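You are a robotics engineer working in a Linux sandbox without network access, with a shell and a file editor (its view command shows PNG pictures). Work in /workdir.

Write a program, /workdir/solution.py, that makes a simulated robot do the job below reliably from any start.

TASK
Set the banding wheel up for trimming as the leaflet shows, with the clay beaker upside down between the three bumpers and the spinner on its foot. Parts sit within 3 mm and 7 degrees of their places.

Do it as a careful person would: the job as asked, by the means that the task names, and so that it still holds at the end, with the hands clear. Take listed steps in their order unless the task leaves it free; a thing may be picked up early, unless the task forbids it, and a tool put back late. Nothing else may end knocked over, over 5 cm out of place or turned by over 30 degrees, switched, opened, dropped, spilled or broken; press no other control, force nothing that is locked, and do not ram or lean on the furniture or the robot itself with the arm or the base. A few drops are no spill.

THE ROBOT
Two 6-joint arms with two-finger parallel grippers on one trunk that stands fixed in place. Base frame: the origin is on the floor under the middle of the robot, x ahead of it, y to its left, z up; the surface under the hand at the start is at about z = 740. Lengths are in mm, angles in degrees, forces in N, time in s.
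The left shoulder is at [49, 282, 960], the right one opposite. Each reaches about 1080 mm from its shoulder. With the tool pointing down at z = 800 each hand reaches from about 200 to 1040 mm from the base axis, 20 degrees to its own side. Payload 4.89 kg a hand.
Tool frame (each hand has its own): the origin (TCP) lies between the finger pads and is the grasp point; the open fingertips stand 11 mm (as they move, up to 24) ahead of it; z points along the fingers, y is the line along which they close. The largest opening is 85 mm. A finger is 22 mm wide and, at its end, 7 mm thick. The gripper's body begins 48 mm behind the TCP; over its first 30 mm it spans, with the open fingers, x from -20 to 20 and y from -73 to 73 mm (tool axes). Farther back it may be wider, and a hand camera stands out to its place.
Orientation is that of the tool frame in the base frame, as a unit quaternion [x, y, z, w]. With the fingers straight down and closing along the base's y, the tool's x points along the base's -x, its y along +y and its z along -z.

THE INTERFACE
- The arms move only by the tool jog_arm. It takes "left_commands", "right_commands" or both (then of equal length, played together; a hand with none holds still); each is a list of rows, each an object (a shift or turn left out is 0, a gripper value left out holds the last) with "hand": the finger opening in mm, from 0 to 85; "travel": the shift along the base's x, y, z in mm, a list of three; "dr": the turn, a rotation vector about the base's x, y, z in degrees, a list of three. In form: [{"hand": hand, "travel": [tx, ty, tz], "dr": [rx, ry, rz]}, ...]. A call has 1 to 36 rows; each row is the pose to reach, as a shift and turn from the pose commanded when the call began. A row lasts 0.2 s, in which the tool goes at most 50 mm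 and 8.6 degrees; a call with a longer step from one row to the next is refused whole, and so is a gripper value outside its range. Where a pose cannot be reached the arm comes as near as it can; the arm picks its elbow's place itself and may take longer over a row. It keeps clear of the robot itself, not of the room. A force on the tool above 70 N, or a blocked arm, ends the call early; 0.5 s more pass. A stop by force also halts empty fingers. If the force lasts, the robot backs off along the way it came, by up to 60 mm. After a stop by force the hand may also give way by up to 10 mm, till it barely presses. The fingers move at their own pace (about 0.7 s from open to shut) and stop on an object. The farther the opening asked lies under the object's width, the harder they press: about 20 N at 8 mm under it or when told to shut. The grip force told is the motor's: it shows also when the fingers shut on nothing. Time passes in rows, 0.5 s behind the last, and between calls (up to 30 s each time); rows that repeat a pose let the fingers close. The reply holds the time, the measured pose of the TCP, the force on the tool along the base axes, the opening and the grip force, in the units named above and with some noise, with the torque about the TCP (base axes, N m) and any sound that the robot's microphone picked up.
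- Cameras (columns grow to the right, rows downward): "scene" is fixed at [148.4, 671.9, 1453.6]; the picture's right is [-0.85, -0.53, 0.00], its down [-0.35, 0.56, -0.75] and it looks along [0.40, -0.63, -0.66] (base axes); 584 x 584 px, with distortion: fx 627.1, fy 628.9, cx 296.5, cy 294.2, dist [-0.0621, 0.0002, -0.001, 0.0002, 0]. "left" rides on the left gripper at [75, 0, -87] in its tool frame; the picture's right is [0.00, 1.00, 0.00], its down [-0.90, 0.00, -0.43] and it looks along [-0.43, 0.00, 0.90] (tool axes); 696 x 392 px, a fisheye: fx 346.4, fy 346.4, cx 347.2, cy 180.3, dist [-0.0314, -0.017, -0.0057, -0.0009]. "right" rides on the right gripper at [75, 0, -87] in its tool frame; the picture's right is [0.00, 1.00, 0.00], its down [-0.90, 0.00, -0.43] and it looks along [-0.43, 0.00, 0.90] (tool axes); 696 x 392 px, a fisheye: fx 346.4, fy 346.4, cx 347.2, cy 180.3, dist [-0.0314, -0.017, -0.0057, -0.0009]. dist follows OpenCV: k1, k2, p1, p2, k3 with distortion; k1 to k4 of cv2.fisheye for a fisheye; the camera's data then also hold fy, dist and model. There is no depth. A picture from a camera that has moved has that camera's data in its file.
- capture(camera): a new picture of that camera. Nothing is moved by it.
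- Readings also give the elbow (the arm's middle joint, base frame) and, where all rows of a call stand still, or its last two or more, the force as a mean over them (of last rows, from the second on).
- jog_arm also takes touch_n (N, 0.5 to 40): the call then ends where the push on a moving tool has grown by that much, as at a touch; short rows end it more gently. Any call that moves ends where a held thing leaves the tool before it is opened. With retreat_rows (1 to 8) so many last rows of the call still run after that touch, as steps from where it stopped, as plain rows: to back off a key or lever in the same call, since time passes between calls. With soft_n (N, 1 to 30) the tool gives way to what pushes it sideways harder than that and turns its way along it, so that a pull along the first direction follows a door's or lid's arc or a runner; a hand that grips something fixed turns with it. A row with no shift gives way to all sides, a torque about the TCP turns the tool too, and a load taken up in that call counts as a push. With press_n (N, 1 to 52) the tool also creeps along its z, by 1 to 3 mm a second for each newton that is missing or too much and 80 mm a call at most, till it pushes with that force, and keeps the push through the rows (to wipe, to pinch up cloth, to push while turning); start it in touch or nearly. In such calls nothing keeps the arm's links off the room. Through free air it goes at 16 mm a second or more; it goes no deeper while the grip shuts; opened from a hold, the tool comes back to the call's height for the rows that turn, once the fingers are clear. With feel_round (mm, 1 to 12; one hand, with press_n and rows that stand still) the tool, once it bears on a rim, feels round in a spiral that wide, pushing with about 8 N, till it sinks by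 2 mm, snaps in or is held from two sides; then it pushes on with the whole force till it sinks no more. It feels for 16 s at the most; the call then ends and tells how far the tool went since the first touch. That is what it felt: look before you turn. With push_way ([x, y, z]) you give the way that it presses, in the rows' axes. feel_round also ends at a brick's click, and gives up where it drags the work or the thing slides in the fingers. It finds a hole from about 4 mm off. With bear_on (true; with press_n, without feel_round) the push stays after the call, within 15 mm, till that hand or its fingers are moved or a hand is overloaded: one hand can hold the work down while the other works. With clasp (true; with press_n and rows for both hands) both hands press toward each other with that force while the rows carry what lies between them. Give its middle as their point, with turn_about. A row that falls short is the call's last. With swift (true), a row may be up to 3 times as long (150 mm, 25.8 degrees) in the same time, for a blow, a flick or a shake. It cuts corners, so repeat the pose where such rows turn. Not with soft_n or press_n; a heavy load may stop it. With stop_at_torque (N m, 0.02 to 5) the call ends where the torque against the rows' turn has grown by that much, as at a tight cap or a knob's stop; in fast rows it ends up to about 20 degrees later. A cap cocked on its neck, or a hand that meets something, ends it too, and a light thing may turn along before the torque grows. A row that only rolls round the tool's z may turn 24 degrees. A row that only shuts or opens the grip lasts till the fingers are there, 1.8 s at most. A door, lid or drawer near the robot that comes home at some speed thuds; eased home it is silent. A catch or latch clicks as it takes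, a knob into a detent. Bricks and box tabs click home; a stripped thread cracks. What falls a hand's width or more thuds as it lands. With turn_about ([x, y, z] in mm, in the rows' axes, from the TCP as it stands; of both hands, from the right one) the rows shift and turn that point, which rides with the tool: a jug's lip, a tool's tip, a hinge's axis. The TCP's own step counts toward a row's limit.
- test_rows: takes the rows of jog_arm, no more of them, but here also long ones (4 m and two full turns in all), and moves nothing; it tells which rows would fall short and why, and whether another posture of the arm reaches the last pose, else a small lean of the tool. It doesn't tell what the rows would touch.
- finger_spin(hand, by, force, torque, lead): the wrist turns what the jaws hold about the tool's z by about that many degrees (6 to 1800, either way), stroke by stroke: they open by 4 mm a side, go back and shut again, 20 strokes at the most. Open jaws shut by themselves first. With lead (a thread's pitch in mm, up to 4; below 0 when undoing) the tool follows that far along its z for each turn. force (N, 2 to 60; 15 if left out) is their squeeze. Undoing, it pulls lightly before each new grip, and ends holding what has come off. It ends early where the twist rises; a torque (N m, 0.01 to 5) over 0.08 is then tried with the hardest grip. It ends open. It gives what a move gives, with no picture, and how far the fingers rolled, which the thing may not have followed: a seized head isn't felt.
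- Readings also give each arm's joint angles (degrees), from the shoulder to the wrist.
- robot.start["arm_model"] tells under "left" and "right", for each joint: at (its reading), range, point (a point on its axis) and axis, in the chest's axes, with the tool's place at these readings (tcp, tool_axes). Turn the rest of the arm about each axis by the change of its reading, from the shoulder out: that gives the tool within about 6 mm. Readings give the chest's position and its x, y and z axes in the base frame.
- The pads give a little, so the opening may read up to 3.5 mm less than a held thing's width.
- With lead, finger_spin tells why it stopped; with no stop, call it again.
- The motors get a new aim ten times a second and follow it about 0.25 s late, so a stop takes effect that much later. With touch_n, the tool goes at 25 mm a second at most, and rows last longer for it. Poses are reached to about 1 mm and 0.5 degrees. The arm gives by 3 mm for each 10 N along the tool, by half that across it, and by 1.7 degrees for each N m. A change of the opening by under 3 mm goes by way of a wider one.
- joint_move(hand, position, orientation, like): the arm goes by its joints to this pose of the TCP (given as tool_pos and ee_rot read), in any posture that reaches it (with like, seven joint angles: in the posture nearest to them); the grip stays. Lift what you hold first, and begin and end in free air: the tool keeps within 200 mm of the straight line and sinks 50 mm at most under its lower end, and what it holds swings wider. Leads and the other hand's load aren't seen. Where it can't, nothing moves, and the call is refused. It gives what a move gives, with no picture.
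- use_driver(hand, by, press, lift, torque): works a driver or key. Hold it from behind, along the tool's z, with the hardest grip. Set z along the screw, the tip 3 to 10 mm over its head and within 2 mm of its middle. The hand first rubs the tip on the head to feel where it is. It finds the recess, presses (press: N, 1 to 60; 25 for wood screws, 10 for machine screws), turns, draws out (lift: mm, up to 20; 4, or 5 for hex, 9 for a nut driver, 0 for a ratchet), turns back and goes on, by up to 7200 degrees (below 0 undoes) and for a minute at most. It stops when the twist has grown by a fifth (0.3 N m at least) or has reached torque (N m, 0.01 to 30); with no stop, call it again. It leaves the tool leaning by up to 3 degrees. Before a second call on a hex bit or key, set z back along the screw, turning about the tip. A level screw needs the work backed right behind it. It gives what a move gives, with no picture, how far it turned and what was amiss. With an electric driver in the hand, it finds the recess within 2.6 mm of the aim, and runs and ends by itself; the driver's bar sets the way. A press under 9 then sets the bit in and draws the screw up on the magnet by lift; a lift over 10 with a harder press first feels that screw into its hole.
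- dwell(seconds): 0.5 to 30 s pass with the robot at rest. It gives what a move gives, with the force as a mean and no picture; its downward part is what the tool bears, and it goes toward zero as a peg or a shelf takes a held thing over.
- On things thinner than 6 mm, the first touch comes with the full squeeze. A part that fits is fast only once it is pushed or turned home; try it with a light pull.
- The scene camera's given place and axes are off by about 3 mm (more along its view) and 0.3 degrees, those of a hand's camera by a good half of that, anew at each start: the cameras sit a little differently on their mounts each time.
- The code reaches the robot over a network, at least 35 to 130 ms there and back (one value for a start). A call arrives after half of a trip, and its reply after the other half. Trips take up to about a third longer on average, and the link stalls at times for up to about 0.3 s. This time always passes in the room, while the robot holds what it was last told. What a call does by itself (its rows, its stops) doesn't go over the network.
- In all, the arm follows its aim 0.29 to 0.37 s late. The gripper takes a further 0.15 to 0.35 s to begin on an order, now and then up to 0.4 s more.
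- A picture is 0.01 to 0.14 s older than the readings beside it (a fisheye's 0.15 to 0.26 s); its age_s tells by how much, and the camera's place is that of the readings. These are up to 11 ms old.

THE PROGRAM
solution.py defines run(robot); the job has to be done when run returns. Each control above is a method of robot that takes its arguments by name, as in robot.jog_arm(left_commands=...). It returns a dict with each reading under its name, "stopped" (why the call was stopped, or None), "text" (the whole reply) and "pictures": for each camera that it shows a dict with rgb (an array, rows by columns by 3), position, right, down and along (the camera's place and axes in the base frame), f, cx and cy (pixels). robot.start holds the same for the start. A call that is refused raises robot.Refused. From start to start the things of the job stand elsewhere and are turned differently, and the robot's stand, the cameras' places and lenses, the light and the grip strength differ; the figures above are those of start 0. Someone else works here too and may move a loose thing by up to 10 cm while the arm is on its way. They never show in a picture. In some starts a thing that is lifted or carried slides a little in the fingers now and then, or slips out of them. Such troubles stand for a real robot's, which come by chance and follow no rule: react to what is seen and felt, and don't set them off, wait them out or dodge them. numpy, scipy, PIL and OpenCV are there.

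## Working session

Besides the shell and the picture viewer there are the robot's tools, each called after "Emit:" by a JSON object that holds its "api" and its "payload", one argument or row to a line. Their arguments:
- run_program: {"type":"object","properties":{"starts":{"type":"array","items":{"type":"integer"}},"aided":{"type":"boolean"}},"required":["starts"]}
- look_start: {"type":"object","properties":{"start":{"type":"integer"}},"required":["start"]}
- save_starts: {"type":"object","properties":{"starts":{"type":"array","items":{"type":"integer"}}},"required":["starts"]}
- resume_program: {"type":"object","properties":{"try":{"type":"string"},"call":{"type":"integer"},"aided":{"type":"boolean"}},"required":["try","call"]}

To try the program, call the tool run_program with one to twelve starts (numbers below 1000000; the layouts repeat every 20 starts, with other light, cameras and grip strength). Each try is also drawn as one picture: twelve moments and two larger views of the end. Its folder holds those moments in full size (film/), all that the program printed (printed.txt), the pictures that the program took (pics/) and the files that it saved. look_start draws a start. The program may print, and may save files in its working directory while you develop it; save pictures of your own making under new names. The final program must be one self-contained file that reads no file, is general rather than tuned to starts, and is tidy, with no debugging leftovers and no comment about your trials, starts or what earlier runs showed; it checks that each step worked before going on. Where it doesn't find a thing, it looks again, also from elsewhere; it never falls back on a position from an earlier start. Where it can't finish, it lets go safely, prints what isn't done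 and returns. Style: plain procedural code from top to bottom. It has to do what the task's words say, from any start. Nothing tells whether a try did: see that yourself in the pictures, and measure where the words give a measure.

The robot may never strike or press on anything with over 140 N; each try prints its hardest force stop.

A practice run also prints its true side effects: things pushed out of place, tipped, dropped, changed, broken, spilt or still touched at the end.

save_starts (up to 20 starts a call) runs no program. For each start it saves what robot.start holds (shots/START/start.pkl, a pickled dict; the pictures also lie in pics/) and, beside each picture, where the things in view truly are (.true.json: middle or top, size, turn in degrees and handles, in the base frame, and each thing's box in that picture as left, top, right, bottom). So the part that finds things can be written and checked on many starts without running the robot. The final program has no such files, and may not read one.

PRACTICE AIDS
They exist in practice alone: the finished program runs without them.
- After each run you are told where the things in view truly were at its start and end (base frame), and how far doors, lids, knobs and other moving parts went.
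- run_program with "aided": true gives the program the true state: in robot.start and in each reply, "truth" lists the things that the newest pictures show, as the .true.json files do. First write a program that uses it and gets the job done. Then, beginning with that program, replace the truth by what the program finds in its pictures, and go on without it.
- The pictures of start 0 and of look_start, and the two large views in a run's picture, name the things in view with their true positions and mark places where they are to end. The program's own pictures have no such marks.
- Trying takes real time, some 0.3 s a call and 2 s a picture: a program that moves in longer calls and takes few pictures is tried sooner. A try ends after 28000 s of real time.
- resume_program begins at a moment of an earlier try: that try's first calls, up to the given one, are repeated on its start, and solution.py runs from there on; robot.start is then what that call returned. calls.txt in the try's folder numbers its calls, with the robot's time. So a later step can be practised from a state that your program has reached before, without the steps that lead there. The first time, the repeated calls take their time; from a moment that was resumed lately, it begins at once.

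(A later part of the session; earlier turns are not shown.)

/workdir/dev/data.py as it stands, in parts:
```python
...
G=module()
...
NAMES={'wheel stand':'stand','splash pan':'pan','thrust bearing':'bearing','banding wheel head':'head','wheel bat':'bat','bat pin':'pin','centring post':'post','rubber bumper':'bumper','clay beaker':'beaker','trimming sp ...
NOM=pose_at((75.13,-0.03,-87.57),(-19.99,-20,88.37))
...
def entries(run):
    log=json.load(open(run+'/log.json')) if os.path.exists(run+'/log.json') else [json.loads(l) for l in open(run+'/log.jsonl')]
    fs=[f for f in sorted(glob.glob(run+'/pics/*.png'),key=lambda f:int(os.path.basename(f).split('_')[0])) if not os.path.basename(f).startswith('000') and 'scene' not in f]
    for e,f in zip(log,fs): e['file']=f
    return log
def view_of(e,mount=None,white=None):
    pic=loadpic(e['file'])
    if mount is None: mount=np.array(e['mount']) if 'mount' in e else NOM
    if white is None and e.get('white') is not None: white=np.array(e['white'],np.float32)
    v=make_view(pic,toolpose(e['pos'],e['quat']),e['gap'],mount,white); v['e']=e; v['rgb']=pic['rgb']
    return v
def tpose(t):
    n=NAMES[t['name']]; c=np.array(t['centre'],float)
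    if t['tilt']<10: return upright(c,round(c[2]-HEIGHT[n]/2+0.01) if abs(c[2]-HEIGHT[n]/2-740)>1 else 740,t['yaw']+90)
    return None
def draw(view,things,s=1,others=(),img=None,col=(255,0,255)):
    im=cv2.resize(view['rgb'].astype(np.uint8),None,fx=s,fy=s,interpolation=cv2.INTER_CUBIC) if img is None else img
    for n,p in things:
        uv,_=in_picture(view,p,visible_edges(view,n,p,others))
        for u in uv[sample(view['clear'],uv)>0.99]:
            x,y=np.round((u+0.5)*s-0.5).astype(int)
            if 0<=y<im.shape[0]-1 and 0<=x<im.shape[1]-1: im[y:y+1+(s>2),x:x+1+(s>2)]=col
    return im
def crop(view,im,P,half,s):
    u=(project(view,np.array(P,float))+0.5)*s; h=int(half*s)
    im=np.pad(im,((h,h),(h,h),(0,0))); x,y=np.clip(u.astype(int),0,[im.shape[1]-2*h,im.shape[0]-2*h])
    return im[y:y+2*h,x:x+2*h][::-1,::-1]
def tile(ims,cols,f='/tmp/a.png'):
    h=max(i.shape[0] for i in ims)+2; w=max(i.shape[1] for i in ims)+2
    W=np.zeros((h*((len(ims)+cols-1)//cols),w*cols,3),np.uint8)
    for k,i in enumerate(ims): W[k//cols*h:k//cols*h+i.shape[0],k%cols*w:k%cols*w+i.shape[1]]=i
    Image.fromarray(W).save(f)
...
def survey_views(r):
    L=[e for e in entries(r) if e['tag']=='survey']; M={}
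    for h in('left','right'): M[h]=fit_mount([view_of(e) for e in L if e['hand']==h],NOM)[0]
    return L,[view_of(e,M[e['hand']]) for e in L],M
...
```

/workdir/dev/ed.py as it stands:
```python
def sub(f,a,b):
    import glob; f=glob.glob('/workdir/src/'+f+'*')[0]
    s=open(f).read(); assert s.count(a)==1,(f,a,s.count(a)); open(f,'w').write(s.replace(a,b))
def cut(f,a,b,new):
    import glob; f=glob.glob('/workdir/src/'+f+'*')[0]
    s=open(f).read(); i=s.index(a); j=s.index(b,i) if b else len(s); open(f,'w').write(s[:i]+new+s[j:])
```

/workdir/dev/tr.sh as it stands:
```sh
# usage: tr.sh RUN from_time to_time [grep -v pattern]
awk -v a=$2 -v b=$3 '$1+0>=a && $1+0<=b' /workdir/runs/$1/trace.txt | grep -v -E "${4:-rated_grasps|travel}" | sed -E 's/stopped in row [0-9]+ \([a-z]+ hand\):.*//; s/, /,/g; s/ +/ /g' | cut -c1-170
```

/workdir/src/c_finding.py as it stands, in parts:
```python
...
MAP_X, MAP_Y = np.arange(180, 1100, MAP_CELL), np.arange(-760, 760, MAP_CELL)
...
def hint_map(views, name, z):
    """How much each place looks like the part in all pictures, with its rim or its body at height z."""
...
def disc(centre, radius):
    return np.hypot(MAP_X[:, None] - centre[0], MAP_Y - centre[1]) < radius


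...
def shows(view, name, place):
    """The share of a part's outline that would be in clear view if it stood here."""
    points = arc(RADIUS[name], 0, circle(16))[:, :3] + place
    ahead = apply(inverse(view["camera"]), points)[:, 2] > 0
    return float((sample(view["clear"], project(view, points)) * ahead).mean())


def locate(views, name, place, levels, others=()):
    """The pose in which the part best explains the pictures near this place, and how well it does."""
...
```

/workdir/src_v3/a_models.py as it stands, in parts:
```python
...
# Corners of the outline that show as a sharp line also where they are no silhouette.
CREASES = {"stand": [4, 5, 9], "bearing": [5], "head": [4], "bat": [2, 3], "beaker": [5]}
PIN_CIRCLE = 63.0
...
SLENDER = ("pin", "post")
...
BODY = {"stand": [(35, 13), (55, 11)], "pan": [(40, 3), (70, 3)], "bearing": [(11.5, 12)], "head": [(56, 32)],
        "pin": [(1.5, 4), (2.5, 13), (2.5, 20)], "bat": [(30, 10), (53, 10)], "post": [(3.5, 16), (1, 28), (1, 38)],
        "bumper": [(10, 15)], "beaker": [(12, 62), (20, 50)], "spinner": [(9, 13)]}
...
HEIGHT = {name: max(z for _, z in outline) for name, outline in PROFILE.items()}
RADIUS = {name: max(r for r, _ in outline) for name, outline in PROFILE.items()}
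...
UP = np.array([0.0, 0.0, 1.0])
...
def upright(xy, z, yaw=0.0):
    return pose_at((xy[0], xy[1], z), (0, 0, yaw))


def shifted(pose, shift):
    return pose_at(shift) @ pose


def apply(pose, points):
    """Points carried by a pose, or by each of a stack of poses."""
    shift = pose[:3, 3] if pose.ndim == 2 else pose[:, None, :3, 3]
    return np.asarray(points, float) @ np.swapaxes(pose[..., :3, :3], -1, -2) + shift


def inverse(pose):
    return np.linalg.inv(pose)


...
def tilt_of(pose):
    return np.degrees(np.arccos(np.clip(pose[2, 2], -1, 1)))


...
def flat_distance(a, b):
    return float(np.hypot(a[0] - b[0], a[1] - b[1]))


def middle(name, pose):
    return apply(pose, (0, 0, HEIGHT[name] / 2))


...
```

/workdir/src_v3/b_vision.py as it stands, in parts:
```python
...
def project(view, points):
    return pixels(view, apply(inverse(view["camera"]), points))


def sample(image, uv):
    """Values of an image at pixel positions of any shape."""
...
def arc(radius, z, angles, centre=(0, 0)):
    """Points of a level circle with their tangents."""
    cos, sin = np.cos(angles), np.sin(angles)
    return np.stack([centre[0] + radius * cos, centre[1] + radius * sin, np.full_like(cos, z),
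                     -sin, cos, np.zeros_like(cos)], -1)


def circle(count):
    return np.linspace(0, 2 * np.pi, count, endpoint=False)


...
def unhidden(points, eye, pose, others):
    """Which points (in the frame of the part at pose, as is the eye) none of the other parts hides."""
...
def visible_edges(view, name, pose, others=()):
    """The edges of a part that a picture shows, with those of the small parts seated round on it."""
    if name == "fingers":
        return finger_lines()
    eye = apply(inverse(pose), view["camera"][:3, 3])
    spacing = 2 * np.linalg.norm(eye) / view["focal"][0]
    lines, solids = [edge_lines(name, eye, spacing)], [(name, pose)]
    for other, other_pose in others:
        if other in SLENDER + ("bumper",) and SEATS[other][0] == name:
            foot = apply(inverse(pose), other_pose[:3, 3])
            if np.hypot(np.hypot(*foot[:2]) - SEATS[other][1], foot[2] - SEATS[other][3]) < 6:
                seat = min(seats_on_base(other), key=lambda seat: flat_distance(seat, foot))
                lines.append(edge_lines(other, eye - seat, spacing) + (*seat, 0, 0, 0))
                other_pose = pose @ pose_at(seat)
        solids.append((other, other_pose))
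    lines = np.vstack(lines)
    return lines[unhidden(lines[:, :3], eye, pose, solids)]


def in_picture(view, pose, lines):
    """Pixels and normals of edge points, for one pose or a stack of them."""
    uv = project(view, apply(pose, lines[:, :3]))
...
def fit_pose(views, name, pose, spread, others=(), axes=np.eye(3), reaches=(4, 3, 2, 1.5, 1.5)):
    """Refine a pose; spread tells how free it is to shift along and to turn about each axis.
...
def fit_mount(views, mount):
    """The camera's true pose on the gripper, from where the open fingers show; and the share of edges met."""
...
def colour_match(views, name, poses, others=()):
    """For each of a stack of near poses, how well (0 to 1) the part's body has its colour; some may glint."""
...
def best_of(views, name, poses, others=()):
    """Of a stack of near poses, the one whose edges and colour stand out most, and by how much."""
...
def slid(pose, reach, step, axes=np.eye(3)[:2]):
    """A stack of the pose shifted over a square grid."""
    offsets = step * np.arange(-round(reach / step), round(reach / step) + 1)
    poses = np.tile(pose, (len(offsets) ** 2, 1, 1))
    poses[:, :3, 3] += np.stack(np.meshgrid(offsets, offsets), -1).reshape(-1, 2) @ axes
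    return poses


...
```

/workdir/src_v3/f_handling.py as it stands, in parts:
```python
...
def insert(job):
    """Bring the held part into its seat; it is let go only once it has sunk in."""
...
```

View /tmp/a.png

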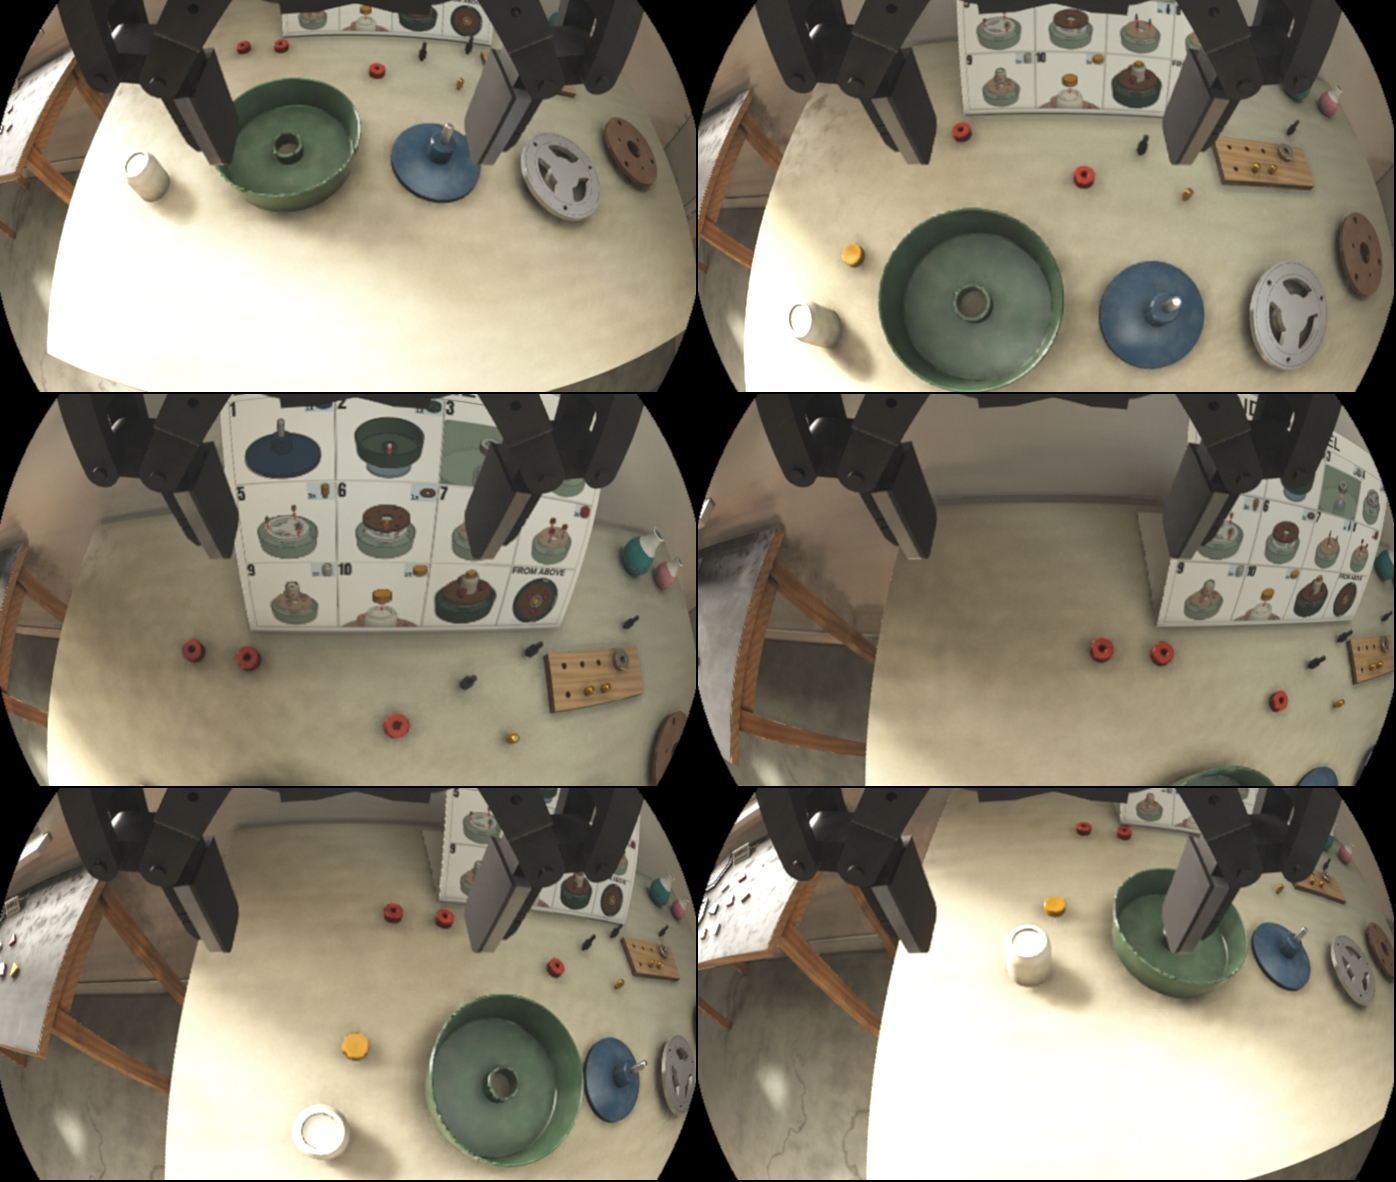

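```bash
cd /workdir/dev && cat > t.py <<'E'
from data import *
r='/workdir/runs/021_start23'
L,V,M=survey_views(r); V=V[:12]
c=np.array([538,381,740.])
h=hint_map(V,'beaker',806); 
print('hint at truth',h[disc(c,6)].max(),'max',h.max(), 'n higher', (h>h[disc(c,6)].max()).sum())
print(locate(V,'beaker',c+66*UP,[740])[1])
p=upright(c,740)
for i,v in enumerate(V):
    if shows(v,'beaker',c+66*UP)>0.4:
        body=np.vstack([arc(r_, z, circle(12))[:, :3] for r_, z in BODY['beaker']]); uv=project(v,apply(p,body))
        l=np.log(sample(v['light'],uv)+1e-4)/2; tc=sample(v['true colour'],uv)
        print(i,v['white'],'cm',colour_match([v],'beaker',p[None]),'fit',fit_pose([v],'beaker',p,(3,3,0,0,0,0))[1])
        print('   ',np.c_[l[:,0]-l[:,1],l[:,2]-l[:,1],l.mean(1)][tc>0.5].round(2).tolist()[:8])
E
python3 t.py; cd ..; sed -n 40,48p runs/021_start23/trace.txt | cut -c1-150;  grep -E "spot|!!|sweep|search" runs/021_start23/trace.txt | cut -c1-150 | sed -n 3,50p
```

```text
hint at truth 0.35692164 max 0.5513362 n higher 14
0.4248284101486206
0 [166.53 158.18 130.95] cm [1.] fit 0.8431414365768433
    [[-0.0, 0.05000000074505806, 0.12999999523162842], [-0.029999999329447746, 0.11999999731779099, 0.4099999964237213], [0.009999999776482582, 0.019999999552965164, 0.25], [0.009999999776482582, 0.009999999776482582, 0.23000000417232513], [0.019999999552965164, 0.0, 0.1599999964237213], [0.009999999776482582, 0.019999999552965164, 0.15000000596046448], [0.009999999776482582, 0.019999999552965164, 0.10000000149011612], [0.009999999776482582, 0.019999999552965164, 0.03999999910593033]]
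6 [167.49 157.71 129.87] cm [1.] fit 0.6160361170768738
    [[0.019999999552965164, 0.019999999552965164, 0.23000000417232513], [0.019999999552965164, 0.019999999552965164, 0.25], [0.009999999776482582, 0.029999999329447746, 0.20999999344348907], [0.009999999776482582, 0.029999999329447746, 0.1599999964237213], [-0.0, 0.029999999329447746, 0.12999999523162842], [-0.009999999776482582, 0.03999999910593033, 0.05999999865889549], [-0.019999999552965164, 0.05999999865889549, 0.12999999523162842]]
7 [153.63 145.29 120.05] cm [1.] fit 0.5355396866798401
    [[-0.019999999552965164, 0.09000000357627869, 0.47999998927116394], [-0.019999999552965164, 0.09000000357627869, 0.4399999976158142], [0.019999999552965164, 0.019999999552965164, 0.27000001072883606], [0.009999999776482582, 0.009999999776482582, 0.20000000298023224], [0.019999999552965164, 0.0, 0.07999999821186066], [0.009999999776482582, 0.009999999776482582, 0.019999999552965164], [0.019999999552965164, 0.029999999329447746, 0.17000000178813934]]
10 [155.52 147.18 120.72] cm [1.] fit 0.7860042452812195
    [[-0.03999999910593033, 0.14000000059604645, 0.47999998927116394], [-0.029999999329447746, 0.11999999731779099, 0.3799999952316284], [-0.019999999552965164, 0.12999999523162842, 0.28999999165534973], [-0.029999999329447746, 0.14000000059604645, 0.41999998688697815]]
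11 [157.65 147.71 121.36] cm [1.] fit 0.6460869312286377
    [[0.009999999776482582, 0.029999999329447746, 0.38999998569488525], [0.03999999910593033, -0.009999999776482582, 0.20000000298023224], [0.009999999776482582, 0.019999999552965164, 0.23000000417232513], [0.0, 0.029999999329447746, 0.20999999344348907]]
      post@[834.6, -141.5, 761.5] t0 s0.88 ERR[-0.4, 0.5, 0.5] T0
      post@[798.9, -43.4, 761.5] t0 s0.85 ERR[-0.1, 0.6, 0.5] T0
      post@[866.2, -360.5, 761.5] t0 s0.74 ERR[0.2, 0.5, 0.5] T0
      bearing@[806.0, -309.4, 761.0] t0 s0.78 ERR[-1.0, 0.6, 0.0] T0
 166.8  review 
 166.8   travel left [573.0, -37.0, 943.0] roll -45 lean 0
 166.8    travel right [430.0, -520.0, 1050.0] roll 35 lean 0
 179.5   travel left [574.0, -34.0, 943.0] roll 45 lean 0
 183.5   confirm: #29 True stand@[572.2, -34.9, 781.6] t0 s0.70 ERR[0.2, 0.1, 0.6] T0
 153.9    spot: #25 True pan@[586.0, 172.7, 768.3] t0 s0.76 ERR[-0.0, -0.3, 0.3] T0
 166.8    spot: #27 False beaker@[209.0, -242.4, 768.0] t90 s0.00 ERR[-329.0, -623.4, -5.0] T0
 183.5  search beaker@[209.0, -242.4, 768.0] t90 s0.00 ERR[-329.0, -623.4, -5.0] T0
 200.1   spot: #32 True beaker@[199.3, -90.8, 768.0] t90 s0.46 ERR[-338.7, -471.8, -5.0] T0
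 218.2    spot: #34 False beaker@[199.3, -90.8, 768.0] t90 s0.00 ERR[-338.7, -471.8, -5.0] T0
 218.2   spot: #34 False beaker@[199.3, -90.8, 768.0] t90 s0.00 ERR[-338.7, -471.8, -5.0] T0
 239.4   spot: #37 False beaker@[199.3, -90.8, 768.0] t90 s0.00 ERR[-338.7, -471.8, -5.0] T0
 239.4   sweep 
 307.6   spot: #49 False beaker@[199.3, -90.8, 768.0] t90 s0.00 ERR[-338.7, -471.8, -5.0] T0
 307.6   sweep 
 390.7   spot: #61 True beaker@[208.7, 13.1, 768.0] t90 s0.64 ERR[-329.3, -367.9, -5.0] T0
 429.0    spot: #63 False beaker@[208.7, 13.1, 768.0] t90 s0.00 ERR[-329.3, -367.9, -5.0] T0
 429.0   spot: #63 True beaker@[208.6, 78.8, 768.0] t90 s0.67 ERR[-329.4, -302.2, -5.0] T0
 465.4    spot: #65 False beaker@[208.6, 78.8, 768.0] t90 s0.00 ERR[-329.4, -302.2, -5.0] T0
 465.4  search:  beaker@[208.6, 78.8, 768.0] t90 s0.00 ERR[-329.4, -302.2, -5.0] T0
 478.9  search beaker@[208.6, 78.8, 768.0] t90 s0.00 ERR[-329.4, -302.2, -5.0] T0
 491.3   spot: #70 False beaker@[208.6, 78.8, 768.0] t90 s0.00 ERR[-329.4, -302.2, -5.0] T0
 510.7   spot: #73 False beaker@[208.6, 78.8, 768.0] t90 s0.00 ERR[-329.4, -302.2, -5.0] T0
 510.7   sweep 
 578.5   spot: #85 False beaker@[208.6, 78.8, 768.0] t90 s0.00 ERR[-329.4, -302.2, -5.0] T0
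 578.5   sweep 
 661.6   spot: #97 True beaker@[209.0, -125.0, 768.0] t90 s0.61 ERR[-329.0, -506.0, -5.0] T0
 700.5    spot: #99 False beaker@[209.0, -125.0, 768.0] t90 s0.00 ERR[-329.0, -506.0, -5.0] T0
 700.5   spot: #99 True beaker@[208.9, -34.6, 768.0] t90 s0.55 ERR[-329.1, -415.6, -5.0] T0
 738.3    spot: #101 False beaker@[208.9, -34.6, 768.0] t90 s0.00 ERR[-329.1, -415.6, -5.0] T0
 738.3  search:  beaker@[208.9, -34.6, 768.0] t90 s0.00 ERR[-329.1, -415.6, -5.0] T0
 759.5  search beaker@[208.9, -34.6, 768.0] t90 s0.00 ERR[-329.1, -415.6, -5.0] T0
 778.4   spot: #106 False beaker@[208.9, -34.6, 768.0] t90 s0.00 ERR[-329.1, -415.6, -5.0] T0
 797.5   spot: #109 True beaker@[523.8, -229.0, 800.0] t90 s0.43 ERR[-14.2, -610.0, 27.0] T0
 823.8    spot: #111 False beaker@[523.8, -229.0, 800.0] t90 s0.00 ERR[-14.2, -610.0, 27.0] T0
 823.8   spot: #111 False beaker@[523.8, -229.0, 800.0] t90 s0.00 ERR[-14.2, -610.0, 27.0] T0
 823.8   sweep 
 886.5   spot: #123 False beaker@[523.8, -229.0, 800.0] t90 s0.00 ERR[-14.2, -610.0, 27.0] T0
 886.5   sweep 
 965.2   spot: #135 True beaker@[209.2, -148.6, 768.0] t90 s0.55 ERR[-328.8, -529.6, -5.0] T0
1004.7    spot: #137 False beaker@[209.2, -148.6, 768.0] t90 s0.00 ERR[-328.8, -529.6, -5.0] T0
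1004.7   spot: #137 True beaker@[209.2, -35.5, 768.0] t90 s0.52 ERR[-328.8, -416.5, -5.0] T0
1045.4    spot: #139 False beaker@[209.2, -35.5, 768.0] t90 s0.00 ERR[-328.8, -416.5, -5.0] T0
1045.4  search:  beaker@[209.2, -35.5, 768.0] t90 s0.00 ERR[-328.8, -416.5, -5.0] T0
1064.8  search beaker@[209.2, -35.5, 768.0] t90 s0.00 ERR[-328.8, -416.5, -5.0] T0
1083.6   spot: #144 False beaker@[209.2, -35.5, 768.0] t90 s0.00 ERR[-328.8, -416.5, -5.0] T0
1101.2   spot: #147 False beaker@[209.2, -35.5, 768.0] t90 s0.00 ERR[-328.8, -416.5, -5.0] T0
1101.2   sweep 
1167.9   spot: #159 False beaker@[209.2, -35.5, 768.0] t90 s0.00 ERR[-328.8, -416.5, -5.0] T0
1167.9   sweep 
1249.6   spot: #171 True beaker@[208.9, -203.0, 768.0] t90 s0.65 ERR[-329.1, -584.0, -5.0] T0
1286.5    spot: #173 False beaker@[208.9, -203.0, 768.0] t90 s0.00 ERR[-329.1, -584.0, -5.0] T0
1286.5   spot: #173 True beaker@[209.5, -348.4, 768.0] t90 s0.60 ERR[-328.5, -729.4, -5.0] T0
```

```bash
cd /workdir/dev && cat > t.py <<'E'
from data import *
r='/workdir/runs/021_start23'
L,V,M=survey_views(r); V=V[:12]
c=np.array([538,381,740.])
h=hint_map(V,'beaker',806); 
i,j=np.unravel_index((h*disc(c,30)).argmax(),h.shape); print('hint peak',MAP_X[i],MAP_Y[j],h[i,j])
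for pl in (c+66*UP,np.array([MAP_X[i],MAP_Y[j],806])):
    p,s=locate(V,'beaker',pl,[740]); print(p[:3,3],tilt_of(p),s)
p=upright(c,740); ims=[]
for i,v in enumerate(V):
    if shows(v,'beaker',c+66*UP)>0.4:
        q,s=fit_pose([v],'beaker',p,(3,3,0,0,0,0)); b=best_of([v],'beaker',slid(p,12,1)); print(i,q[:3,3],s,b[0][:3,3],b[1])
        ims.append(crop(v,draw(v,[('beaker',p)],4),c+40*UP,45,4))
print(fit_pose([V[i] for i in (6,7,10,11)],'beaker',p,(3,3,0,0,0,0)))
for h in M: print(h,(inverse(NOM)@M[h])[:3,3],Rotation.from_matrix((inverse(NOM)@M[h])[:3,:3]).as_rotvec(degrees=True), fit_mount([view_of(e) for e in L[:12] if e['hand']==h],NOM)[1])
tile(ims,5)
E
python3 t.py
```

```text
hint peak 536.0 378.0 0.35692164
[534.68 376.62 740.  ] 0.0 0.4248284101486206
[534.62 376.72 740.  ] 0.0 0.4163781404495239
0 [536.43 381.44 740.  ] 0.8431414365768433 [536. 381. 740.] 0.6070785522460938
6 [537.02 382.24 740.  ] 0.6160361170768738 [533. 377. 740.] 0.5408546924591064
7 [535.1  376.51 740.  ] 0.5355396866798401 [535. 376. 740.] 0.5338424444198608
10 [537.35 381.63 740.  ] 0.7860042452812195 [537. 382. 740.] 0.4703167974948883
11 [537.19 381.97 740.  ] 0.6460869312286377 [537. 382. 740.] 0.41367021203041077
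(array([[  1.  ,   0.  ,   0.  , 537.09],
       [  0.  ,   1.  ,   0.  , 381.79],
       [  0.  ,   0.  ,   1.  , 740.  ],
       [  0.  ,   0.  ,   0.  ,   1.  ]]), 0.6210311651229858)
left [1.34 0.97 1.27] [-0.04  0.03  0.01] 0.9296013116836548
right [ 0.46 -0.51  1.59] [ 0.01  0.02 -0.07] 0.9599827527999878
```

View /tmp/a.png

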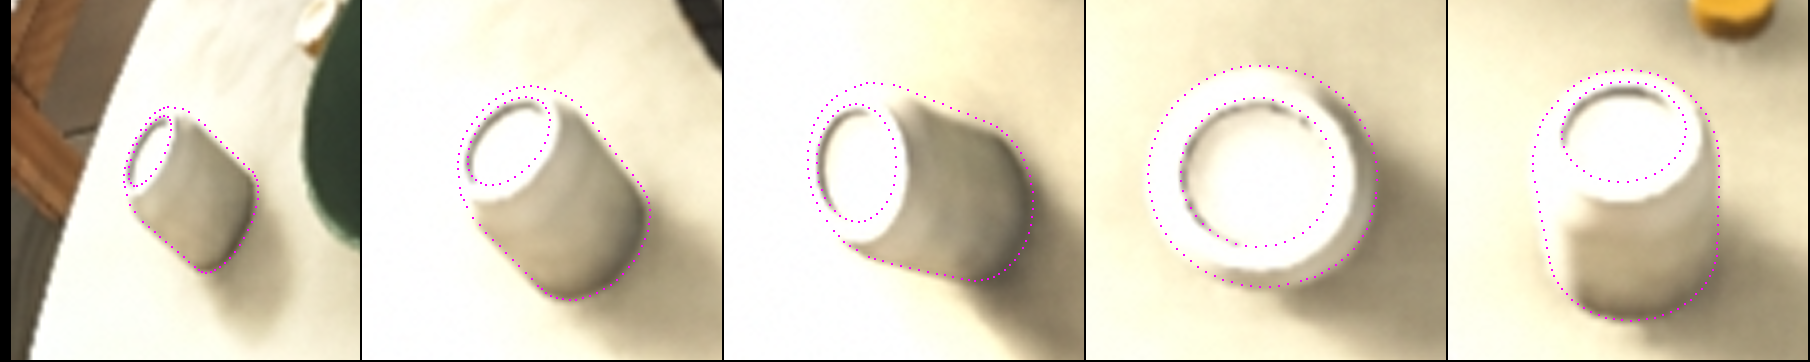

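```bash
cd /workdir/dev && python3 - <<'E'
from data import *
r='/workdir/runs/021_start23'
L=entries(r)
p=np.array([q for q in L[26]['parts'] if q[0]=='beaker'][0][1]); c=middle('beaker',p); ims=[]
for i in range(28):
    v=view_of(L[i])
    if shows(v,'beaker',c)>0.4:
        print(i,shows(v,'beaker',c),fit_pose([v],'beaker',p,(3,3,0,0,0,0))[1]); ims.append(crop(v,draw(v,[('beaker',p)],3),c,70,3))
tile(ims,4)
E
cat stats.py; bash tr.sh 021_start25 86 150; bash tr.sh 021_start25 450 720
```

```text
12 0.625 0.6848922967910767
17 0.65155029296875 0.6464012861251831
24 1.0 0.16476755751114183
26 1.0 0.0349410394338916
27 1.0 0.19254366832384448
import re,glob,sys,collections,numpy as np
S=collections.defaultdict(list)
for f in sorted(sum([glob.glob('/workdir/runs/%s*/trace.txt'%p) for p in sys.argv[1:]],[])):
    ctx='';k=0
    for l in open(f):
        w=l.split()
        if len(w)<2: continue
        if w[1] in('pick','insert','let_go','review','set_down','inspect','search'): ctx=w[1];k=0
        if w[1]=='move:' and ctx=='pick': ctx='pick-low'
        m=re.search(r'(confirm|track|spot): #\d+ (True|False)? ?(\w+)@\[([^]]*)\] t(\d+) s([\d.]+) ERR\[([^]]*)\] T(\d+)',l)
        if m and m[2]!='False':
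            err=np.array(eval(m[7])); ok=np.abs(err).max()<1.6 and abs(int(m[5])-int(m[8]))<5
            if ctx=='let_go' and float(m[4].split(',')[2])<780: c='table'
            else: c=ctx
            S[(m[3],m[1],c)].append((float(m[6]),ok))
for k in sorted(S):
    g=[s for s,o in S[k] if o]; b=[s for s,o in S[k] if not o]
    if len(g)>2: print('%-8s %-8s %-9s n=%3d min %.2f p10 %.2f med %.2f'%(*k,len(g),min(g),np.percentile(g,10),np.median(g)),'BAD',sorted(b)[-6:] if b else '')
 86.5 confirm: #15 True stand@[750.6,-0.2,781.6] t0 s0.75 ERR[0.6,-0.2,0.6] T0
 86.5 relocate ======== post cpu 35
 86.5 pick post@[796.1,-363.7,747.0] t90 s0.90 ERR[0.1,0.3,0.0] T90
 102.4 confirm: #16 False post@[796.1,-363.7,747.0] t90 s0.90 ERR[99.1,32.3,0.0] T90
 102.4 !! pick RuntimeError('the post is not where it was')
 102.4 recover 
 105.0 review 
 120.7 confirm: #18 True stand@[750.5,-0.3,781.6] t0 s0.80 ERR[0.5,-0.3,0.6] T0
 120.7 search post@[796.1,-363.7,747.0] t90 s0.00 ERR[99.1,32.3,0.0] T90
 134.8 spot: #21 True post@[696.4,-395.9,747.0] t90 s0.84 ERR[-0.6,0.1,0.0] T90
 134.8 inspect post@[696.4,-395.9,747.0] t90 s0.84 ERR[-0.6,0.1,0.0] T90
 145.8 spot: #23 True post@[696.7,-395.9,747.0] t90 s0.83 ERR[-0.3,0.1,0.0] T90
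 145.8 inspect: True post@[696.7,-395.9,747.0] t90 s0.83 ERR[-0.3,0.1,0.0] T90
 145.8 search: True post@[696.7,-395.9,747.0] t90 s0.83 ERR[-0.3,0.1,0.0] T90
 145.8 relocate ======== post cpu 41
 145.8 pick post@[696.7,-395.9,747.0] t90 s0.83 ERR[-0.3,0.1,0.0] T90
 450.7 confirm: #70 True bat@[750.6,-0.9,839.0] t0 s0.91 ERR[-0.4,0.1,0.0] T0 dyaw0.2
 450.7 fit_part ======== post cpu 67
 450.7 pick post@[537.2,-63.9,761.5] t0 s0.72 ERR[0.2,1.1,0.5] T0
 459.6 confirm: #71 True post@[536.9,-64.7,761.5] t0 s0.87 ERR[-0.1,0.3,0.5] T0
 462.8 move: touch=6 -> False at [536.2,-65.5,776.6] foot F[0.2,-0.4,0.1] gap 32.3 
 462.8 confirm: #72 True post@[537.4,-64.4,761.5] t0 s0.81 ERR[0.4,0.6,0.5] T0
 464.3 align: [-0.33,-0.11,-0.32] aim [537.37,-64.41,756.48]
 467.6 track: #73 post@[537.4,-64.4,785.5] t0 s0.69 ERR[0.4,0.6,0.5] T0 in hand [0.28,-0.08,36.69] axis [0.0,0.1] gap 13.9
 467.6 pick: post@[537.4,-64.4,785.5] t0 s0.69 ERR[0.4,0.6,0.5] T0
 467.6 insert 
 471.2 !! move RuntimeError('the post slipped out of the fingers')
 471.2 recover 
 475.0 review 
 488.1 confirm: #75 True pan@[749.9,-0.0,788.3] t0 s0.85 ERR[-0.1,-0.0,0.3] T0
 488.1 confirm: #75 True bat@[751.1,-0.5,839.0] t0 s0.86 ERR[0.1,0.5,0.0] T0 dyaw0.3
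 488.1 confirm: #75 False post@[721.1,30.2,856.5] t0 s0.00 ERR[71.1,32.2,109.5] T90
 488.1 confirm: #75 False post@[739.5,-41.9,856.5] t0 s0.00 ERR[89.5,-39.9,109.5] T90
 488.1 confirm: #75 False post@[792.8,10.1,856.5] t0 s0.00 ERR[142.8,12.1,109.5] T90
 488.1 search post@[720.1,29.0,883.7] t0 s0.00 ERR[86.1,-43.0,122.7] T0
 499.5 spot: #78 False post@[720.1,29.0,883.7] t0 s0.00 ERR[86.1,-43.0,122.7] T0
 540.4 spot: #81 False post@[720.1,29.0,883.7] t0 s0.00 ERR[86.1,-43.0,122.7] T0
 540.4 sweep 
 613.0 spot: #93 False post@[720.1,29.0,883.7] t0 s0.00 ERR[86.1,-43.0,122.7] T0
 613.0 sweep 
 688.5 spot: #105 False post@[720.1,29.0,883.7] t0 s0.00 ERR[86.1,-43.0,122.7] T0
 688.5 search: post@[720.1,29.0,883.7] t0 s0.00 ERR[86.1,-43.0,122.7] T0
 688.5 take_down 
 688.5 relocate ======== bat cpu 203
 688.5 pick bat@[751.1,-0.5,839.0] t0 s0.86 ERR[0.1,0.5,0.0] T0 dyaw0.3
```

View /tmp/a.png

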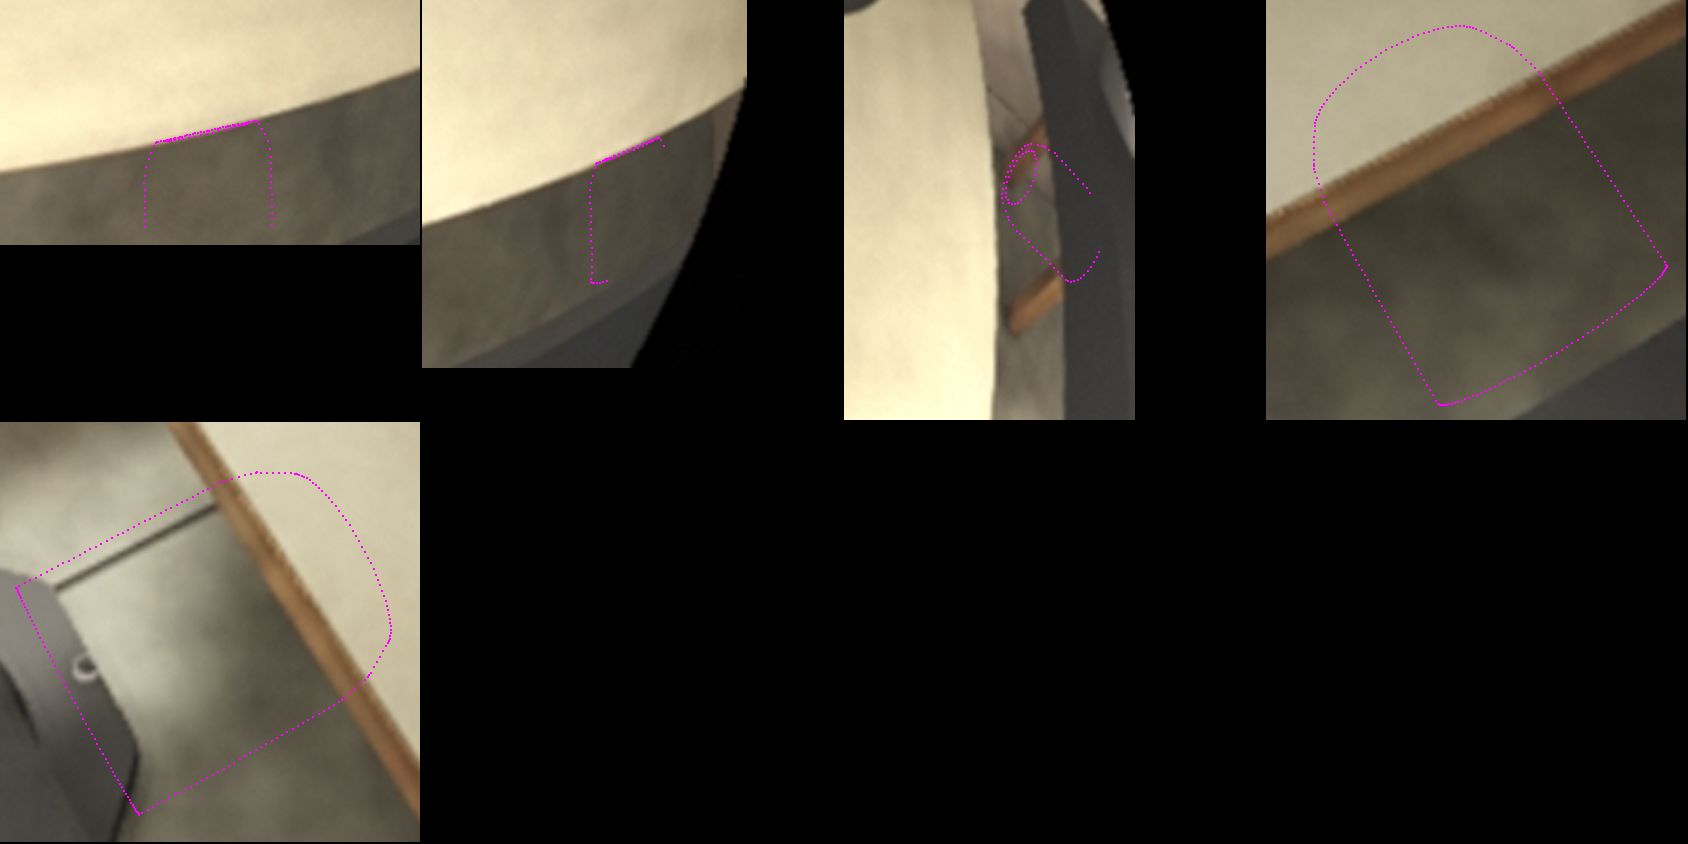

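```bash
cd /workdir/dev && cat > bench.py <<'E'
# usage: bench.py name[,name] RUNGLOB k  -> settle from perturbed truth in single logged pictures
from data import *
cv2.setNumThreads(1)
def collect(names,pat,per=8):
    rng=np.random.default_rng(0); out=[]
    for r in sorted(sum([glob.glob('/workdir/runs/'+p+'*') for p in pat.split(',')],[])):
        L=entries(r); L=[e for e in L if 'mount' in e and e['truth'] and 'held' not in e and 'file' in e]
        for name in names:
            C=[]
            for e in L:
                for t in e['truth']:
                    if NAMES.get(t['name'])==name and t['tilt']<2 and np.linalg.norm(np.array(e['pos'])-t['centre'])<260: C.append((e,t))
            for i in rng.permutation(len(C))[:per]: out.append((r[-11:],name,*C[i]))
    return out
def runbench(cases,reach=9):
    rng=np.random.default_rng(1); R=[]
    for r,name,e,t in cases:
        v=view_of(e); p=tpose(t); d=rng.uniform(-1,1,2)*reach*0.5
        if name in SLENDER or name=='beaker': p[2,3]=np.round(t['centre'][2]-HEIGHT[name]/2+0.5*(name in SLENDER))
        if shows(v,name,middle(name,p))<0.6: continue
        oth=[(q[0],np.array(q[1])) for q in e['parts'] if q[2]>0 and flat_distance(np.array(q[1])[:3,3],p[:3,3])<150 and not (q[0]==name and flat_distance(np.array(q[1])[:3,3],p[:3,3])<12)]
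        q,s=G['settle']([v],name,shifted(p,(*d,0)),reach,oth)
        f=G['settle']([v],name,shifted(p,(*(rng.choice([-1,1],2)*(RADIUS[name]+16)),0)),reach,oth)[1]
        R.append((r,name,flat_distance(q[:3,3],p[:3,3]),s,f,e['file'][-14:]))
    return R
def report(R,tag=''):
    for name in sorted({r[1] for r in R}):
        a=np.array([r[2:5] for r in R if r[1]==name]); ok=a[:,0]<2
        print(tag,name,'n',len(a),'wrong',(~ok).sum(),'err med %.2f'%np.median(a[:,0]),'score min %.2f p3 %.2f p10 %.2f med %.2f'%(a[ok,1].min(),*np.percentile(a[ok,1],[3,10,50])),'false p90 %.2f p98 %.2f'%tuple(np.percentile(a[:,2],[90,98])),flush=True)
E
cat > t.py <<'E'
from bench import *
C=collect(['beaker'],'020,021',10)
k=int(sys.argv[1])
if k==0: report(runbench(C),'base')
else:
    G['CREASES']['beaker']=[4,5]; report(runbench(C),'crease')
E
export OMP_NUM_THREADS=1; time (python3 t.py 0 & python3 t.py 1; wait)
```

```text
base beaker n 127 wrong 1 err med 0.50 score min 0.42 p3 0.68 p10 0.73 med 0.82 false p90 0.19 p98 0.30
crease beaker n 127 wrong 0 err med 0.46 score min 0.42 p3 0.68 p10 0.73 med 0.82 false p90 0.18 p98 0.27
real	0m42.634s
user	1m16.905s
sys	0m0.656s
```

Emit:
{"api": "save_starts", "payload": {
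  "starts": [100,101,102,103,104,105,106,107,108,109,110,111,112,113,114,115,116,117,118,119]
}}

```text
shots/100: start.pkl, pics/000_scene.true.json, pics/000_right.true.json, pics/000_left.true.json
shots/101: start.pkl, pics/000_scene.true.json, pics/000_right.true.json, pics/000_left.true.json
shots/102: start.pkl, pics/000_scene.true.json, pics/000_right.true.json, pics/000_left.true.json
shots/103: start.pkl, pics/000_scene.true.json, pics/000_right.true.json, pics/000_left.true.json
shots/104: start.pkl, pics/000_scene.true.json, pics/000_right.true.json, pics/000_left.true.json
shots/105: start.pkl, pics/000_scene.true.json, pics/000_right.true.json, pics/000_left.true.json
shots/106: start.pkl, pics/000_scene.true.json, pics/000_right.true.json, pics/000_left.true.json
shots/107: start.pkl, pics/000_scene.true.json, pics/000_right.true.json, pics/000_left.true.json
shots/108: start.pkl, pics/000_scene.true.json, pics/000_right.true.json, pics/000_left.true.json
shots/109: start.pkl, pics/000_scene.true.json, pics/000_right.true.json, pics/000_left.true.json
shots/110: start.pkl, pics/000_scene.true.json, pics/000_right.true.json, pics/000_left.true.json
shots/111: start.pkl, pics/000_scene.true.json, pics/000_right.true.json, pics/000_left.true.json
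shots/112: start.pkl, pics/000_scene.true.json, pics/000_right.true.json, pics/000_left.true.json
shots/113: start.pkl, pics/000_scene.true.json, pics/000_right.true.json, pics/000_left.true.json
shots/114: start.pkl, pics/000_scene.true.json, pics/000_right.true.json, pics/000_left.true.json
shots/115: start.pkl, pics/000_scene.true.json, pics/000_right.true.json, pics/000_left.true.json
shots/116: start.pkl, pics/000_scene.true.json, pics/000_right.true.json, pics/000_left.true.json
shots/117: start.pkl, pics/000_scene.true.json, pics/000_right.true.json, pics/000_left.true.json
shots/118: start.pkl, pics/000_scene.true.json, pics/000_right.true.json, pics/000_left.true.json
shots/119: start.pkl, pics/000_scene.true.json, pics/000_right.true.json, pics/000_left.true.json
```

```bash
cd /workdir/dev && cat > t.py <<'E'
from bench import *
N=[['beaker','bearing','pin','spinner','stand'],['post','bumper','pan','head','bat']][int(sys.argv[1])]
report(runbench(collect(N,'020,021',6)),sys.argv[2])
E
export OMP_NUM_THREADS=1; (python3 t.py 0 old & python3 t.py 1 old; wait) | sort -k2
cd ..; python3 - <<'E'
import sys; sys.path.insert(0,'dev')
from ed import *
sub('a','"beaker": [5]}','"beaker": [4, 5]}')
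sub('b','''    lines = np.vstack(lines)
    return lines[unhidden(lines[:, :3], eye, pose, solids)]
''','''    lines = np.vstack(lines)
    lines = lines[unhidden(lines[:, :3], eye, pose, solids)]
    # Rings that are seen edge-on crowd into few pixels, which are to count only once.
    cells = np.round(project(view, apply(pose, lines[:, :3])) / 1.3) @ (1, 10000)
    return lines[np.sort(np.unique(cells, return_index=True)[1])]
''')
E
cd dev; (python3 t.py 0 new & python3 t.py 1 new; wait) | sort -k2
```

```text
old bat n 76 wrong 0 err med 0.47 score min 0.39 p3 0.43 p10 0.55 med 0.78 false p90 0.14 p98 0.22
old beaker n 73 wrong 0 err med 0.45 score min 0.43 p3 0.69 p10 0.70 med 0.82 false p90 0.20 p98 0.30
old bearing n 89 wrong 51 err med 2.70 score min 0.00 p3 0.00 p10 0.00 med 0.65 false p90 0.12 p98 0.23
old bumper n 105 wrong 6 err med 0.63 score min 0.38 p3 0.41 p10 0.47 med 0.79 false p90 0.13 p98 0.32
old head n 94 wrong 15 err med 0.78 score min 0.46 p3 0.54 p10 0.56 med 0.87 false p90 0.26 p98 0.31
old pan n 82 wrong 1 err med 0.56 score min 0.43 p3 0.60 p10 0.68 med 0.84 false p90 0.09 p98 0.15
old pin n 90 wrong 15 err med 0.79 score min 0.00 p3 0.44 p10 0.54 med 0.76 false p90 0.12 p98 0.27
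old post n 91 wrong 11 err med 0.72 score min 0.22 p3 0.30 p10 0.46 med 0.83 false p90 0.22 p98 0.44
old spinner n 94 wrong 4 err med 0.68 score min 0.07 p3 0.52 p10 0.55 med 0.81 false p90 0.08 p98 0.17
old stand n 101 wrong 61 err med 2.54 score min 0.00 p3 0.00 p10 0.00 med 0.76 false p90 0.09 p98 0.29
new bat n 76 wrong 0 err med 0.46 score min 0.42 p3 0.44 p10 0.55 med 0.77 false p90 0.15 p98 0.24
new beaker n 73 wrong 0 err med 0.43 score min 0.42 p3 0.66 p10 0.73 med 0.82 false p90 0.19 p98 0.30
new bearing n 89 wrong 51 err med 2.70 score min 0.00 p3 0.00 p10 0.00 med 0.66 false p90 0.12 p98 0.23
new bumper n 105 wrong 7 err med 0.61 score min 0.39 p3 0.42 p10 0.48 med 0.79 false p90 0.12 p98 0.31
new head n 94 wrong 15 err med 0.78 score min 0.46 p3 0.52 p10 0.58 med 0.87 false p90 0.24 p98 0.30
new pan n 82 wrong 1 err med 0.56 score min 0.43 p3 0.60 p10 0.68 med 0.85 false p90 0.09 p98 0.15
new pin n 90 wrong 15 err med 0.79 score min 0.00 p3 0.44 p10 0.54 med 0.75 false p90 0.12 p98 0.27
new post n 91 wrong 9 err med 0.72 score min 0.00 p3 0.26 p10 0.44 med 0.83 false p90 0.20 p98 0.44
new spinner n 94 wrong 4 err med 0.68 score min 0.07 p3 0.52 p10 0.55 med 0.81 false p90 0.07 p98 0.17
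new stand n 101 wrong 61 err med 2.61 score min 0.00 p3 0.00 p10 0.00 med 0.76 false p90 0.09 p98 0.29
```

```bash
cd /workdir/dev && python3 - <<'E'
from data import *
ims=[]
for s in range(100,120):
    im=np.array(Image.open('/workdir/shots/%d/pics/000_left.png'%s).convert('RGB'))[::-1,::-1]
    im2=np.array(Image.open('/workdir/shots/%d/pics/000_right.png'%s).convert('RGB'))[::-1,::-1]
    im=cv2.resize(np.hstack([im,im2]),None,fx=.33,fy=.33,interpolation=cv2.INTER_AREA); cv2.putText(im,str(s),(3,14),0,.5,(255,255,0),1); ims.append(im)
tile(ims,4)
E
```

```text
(no output)
```

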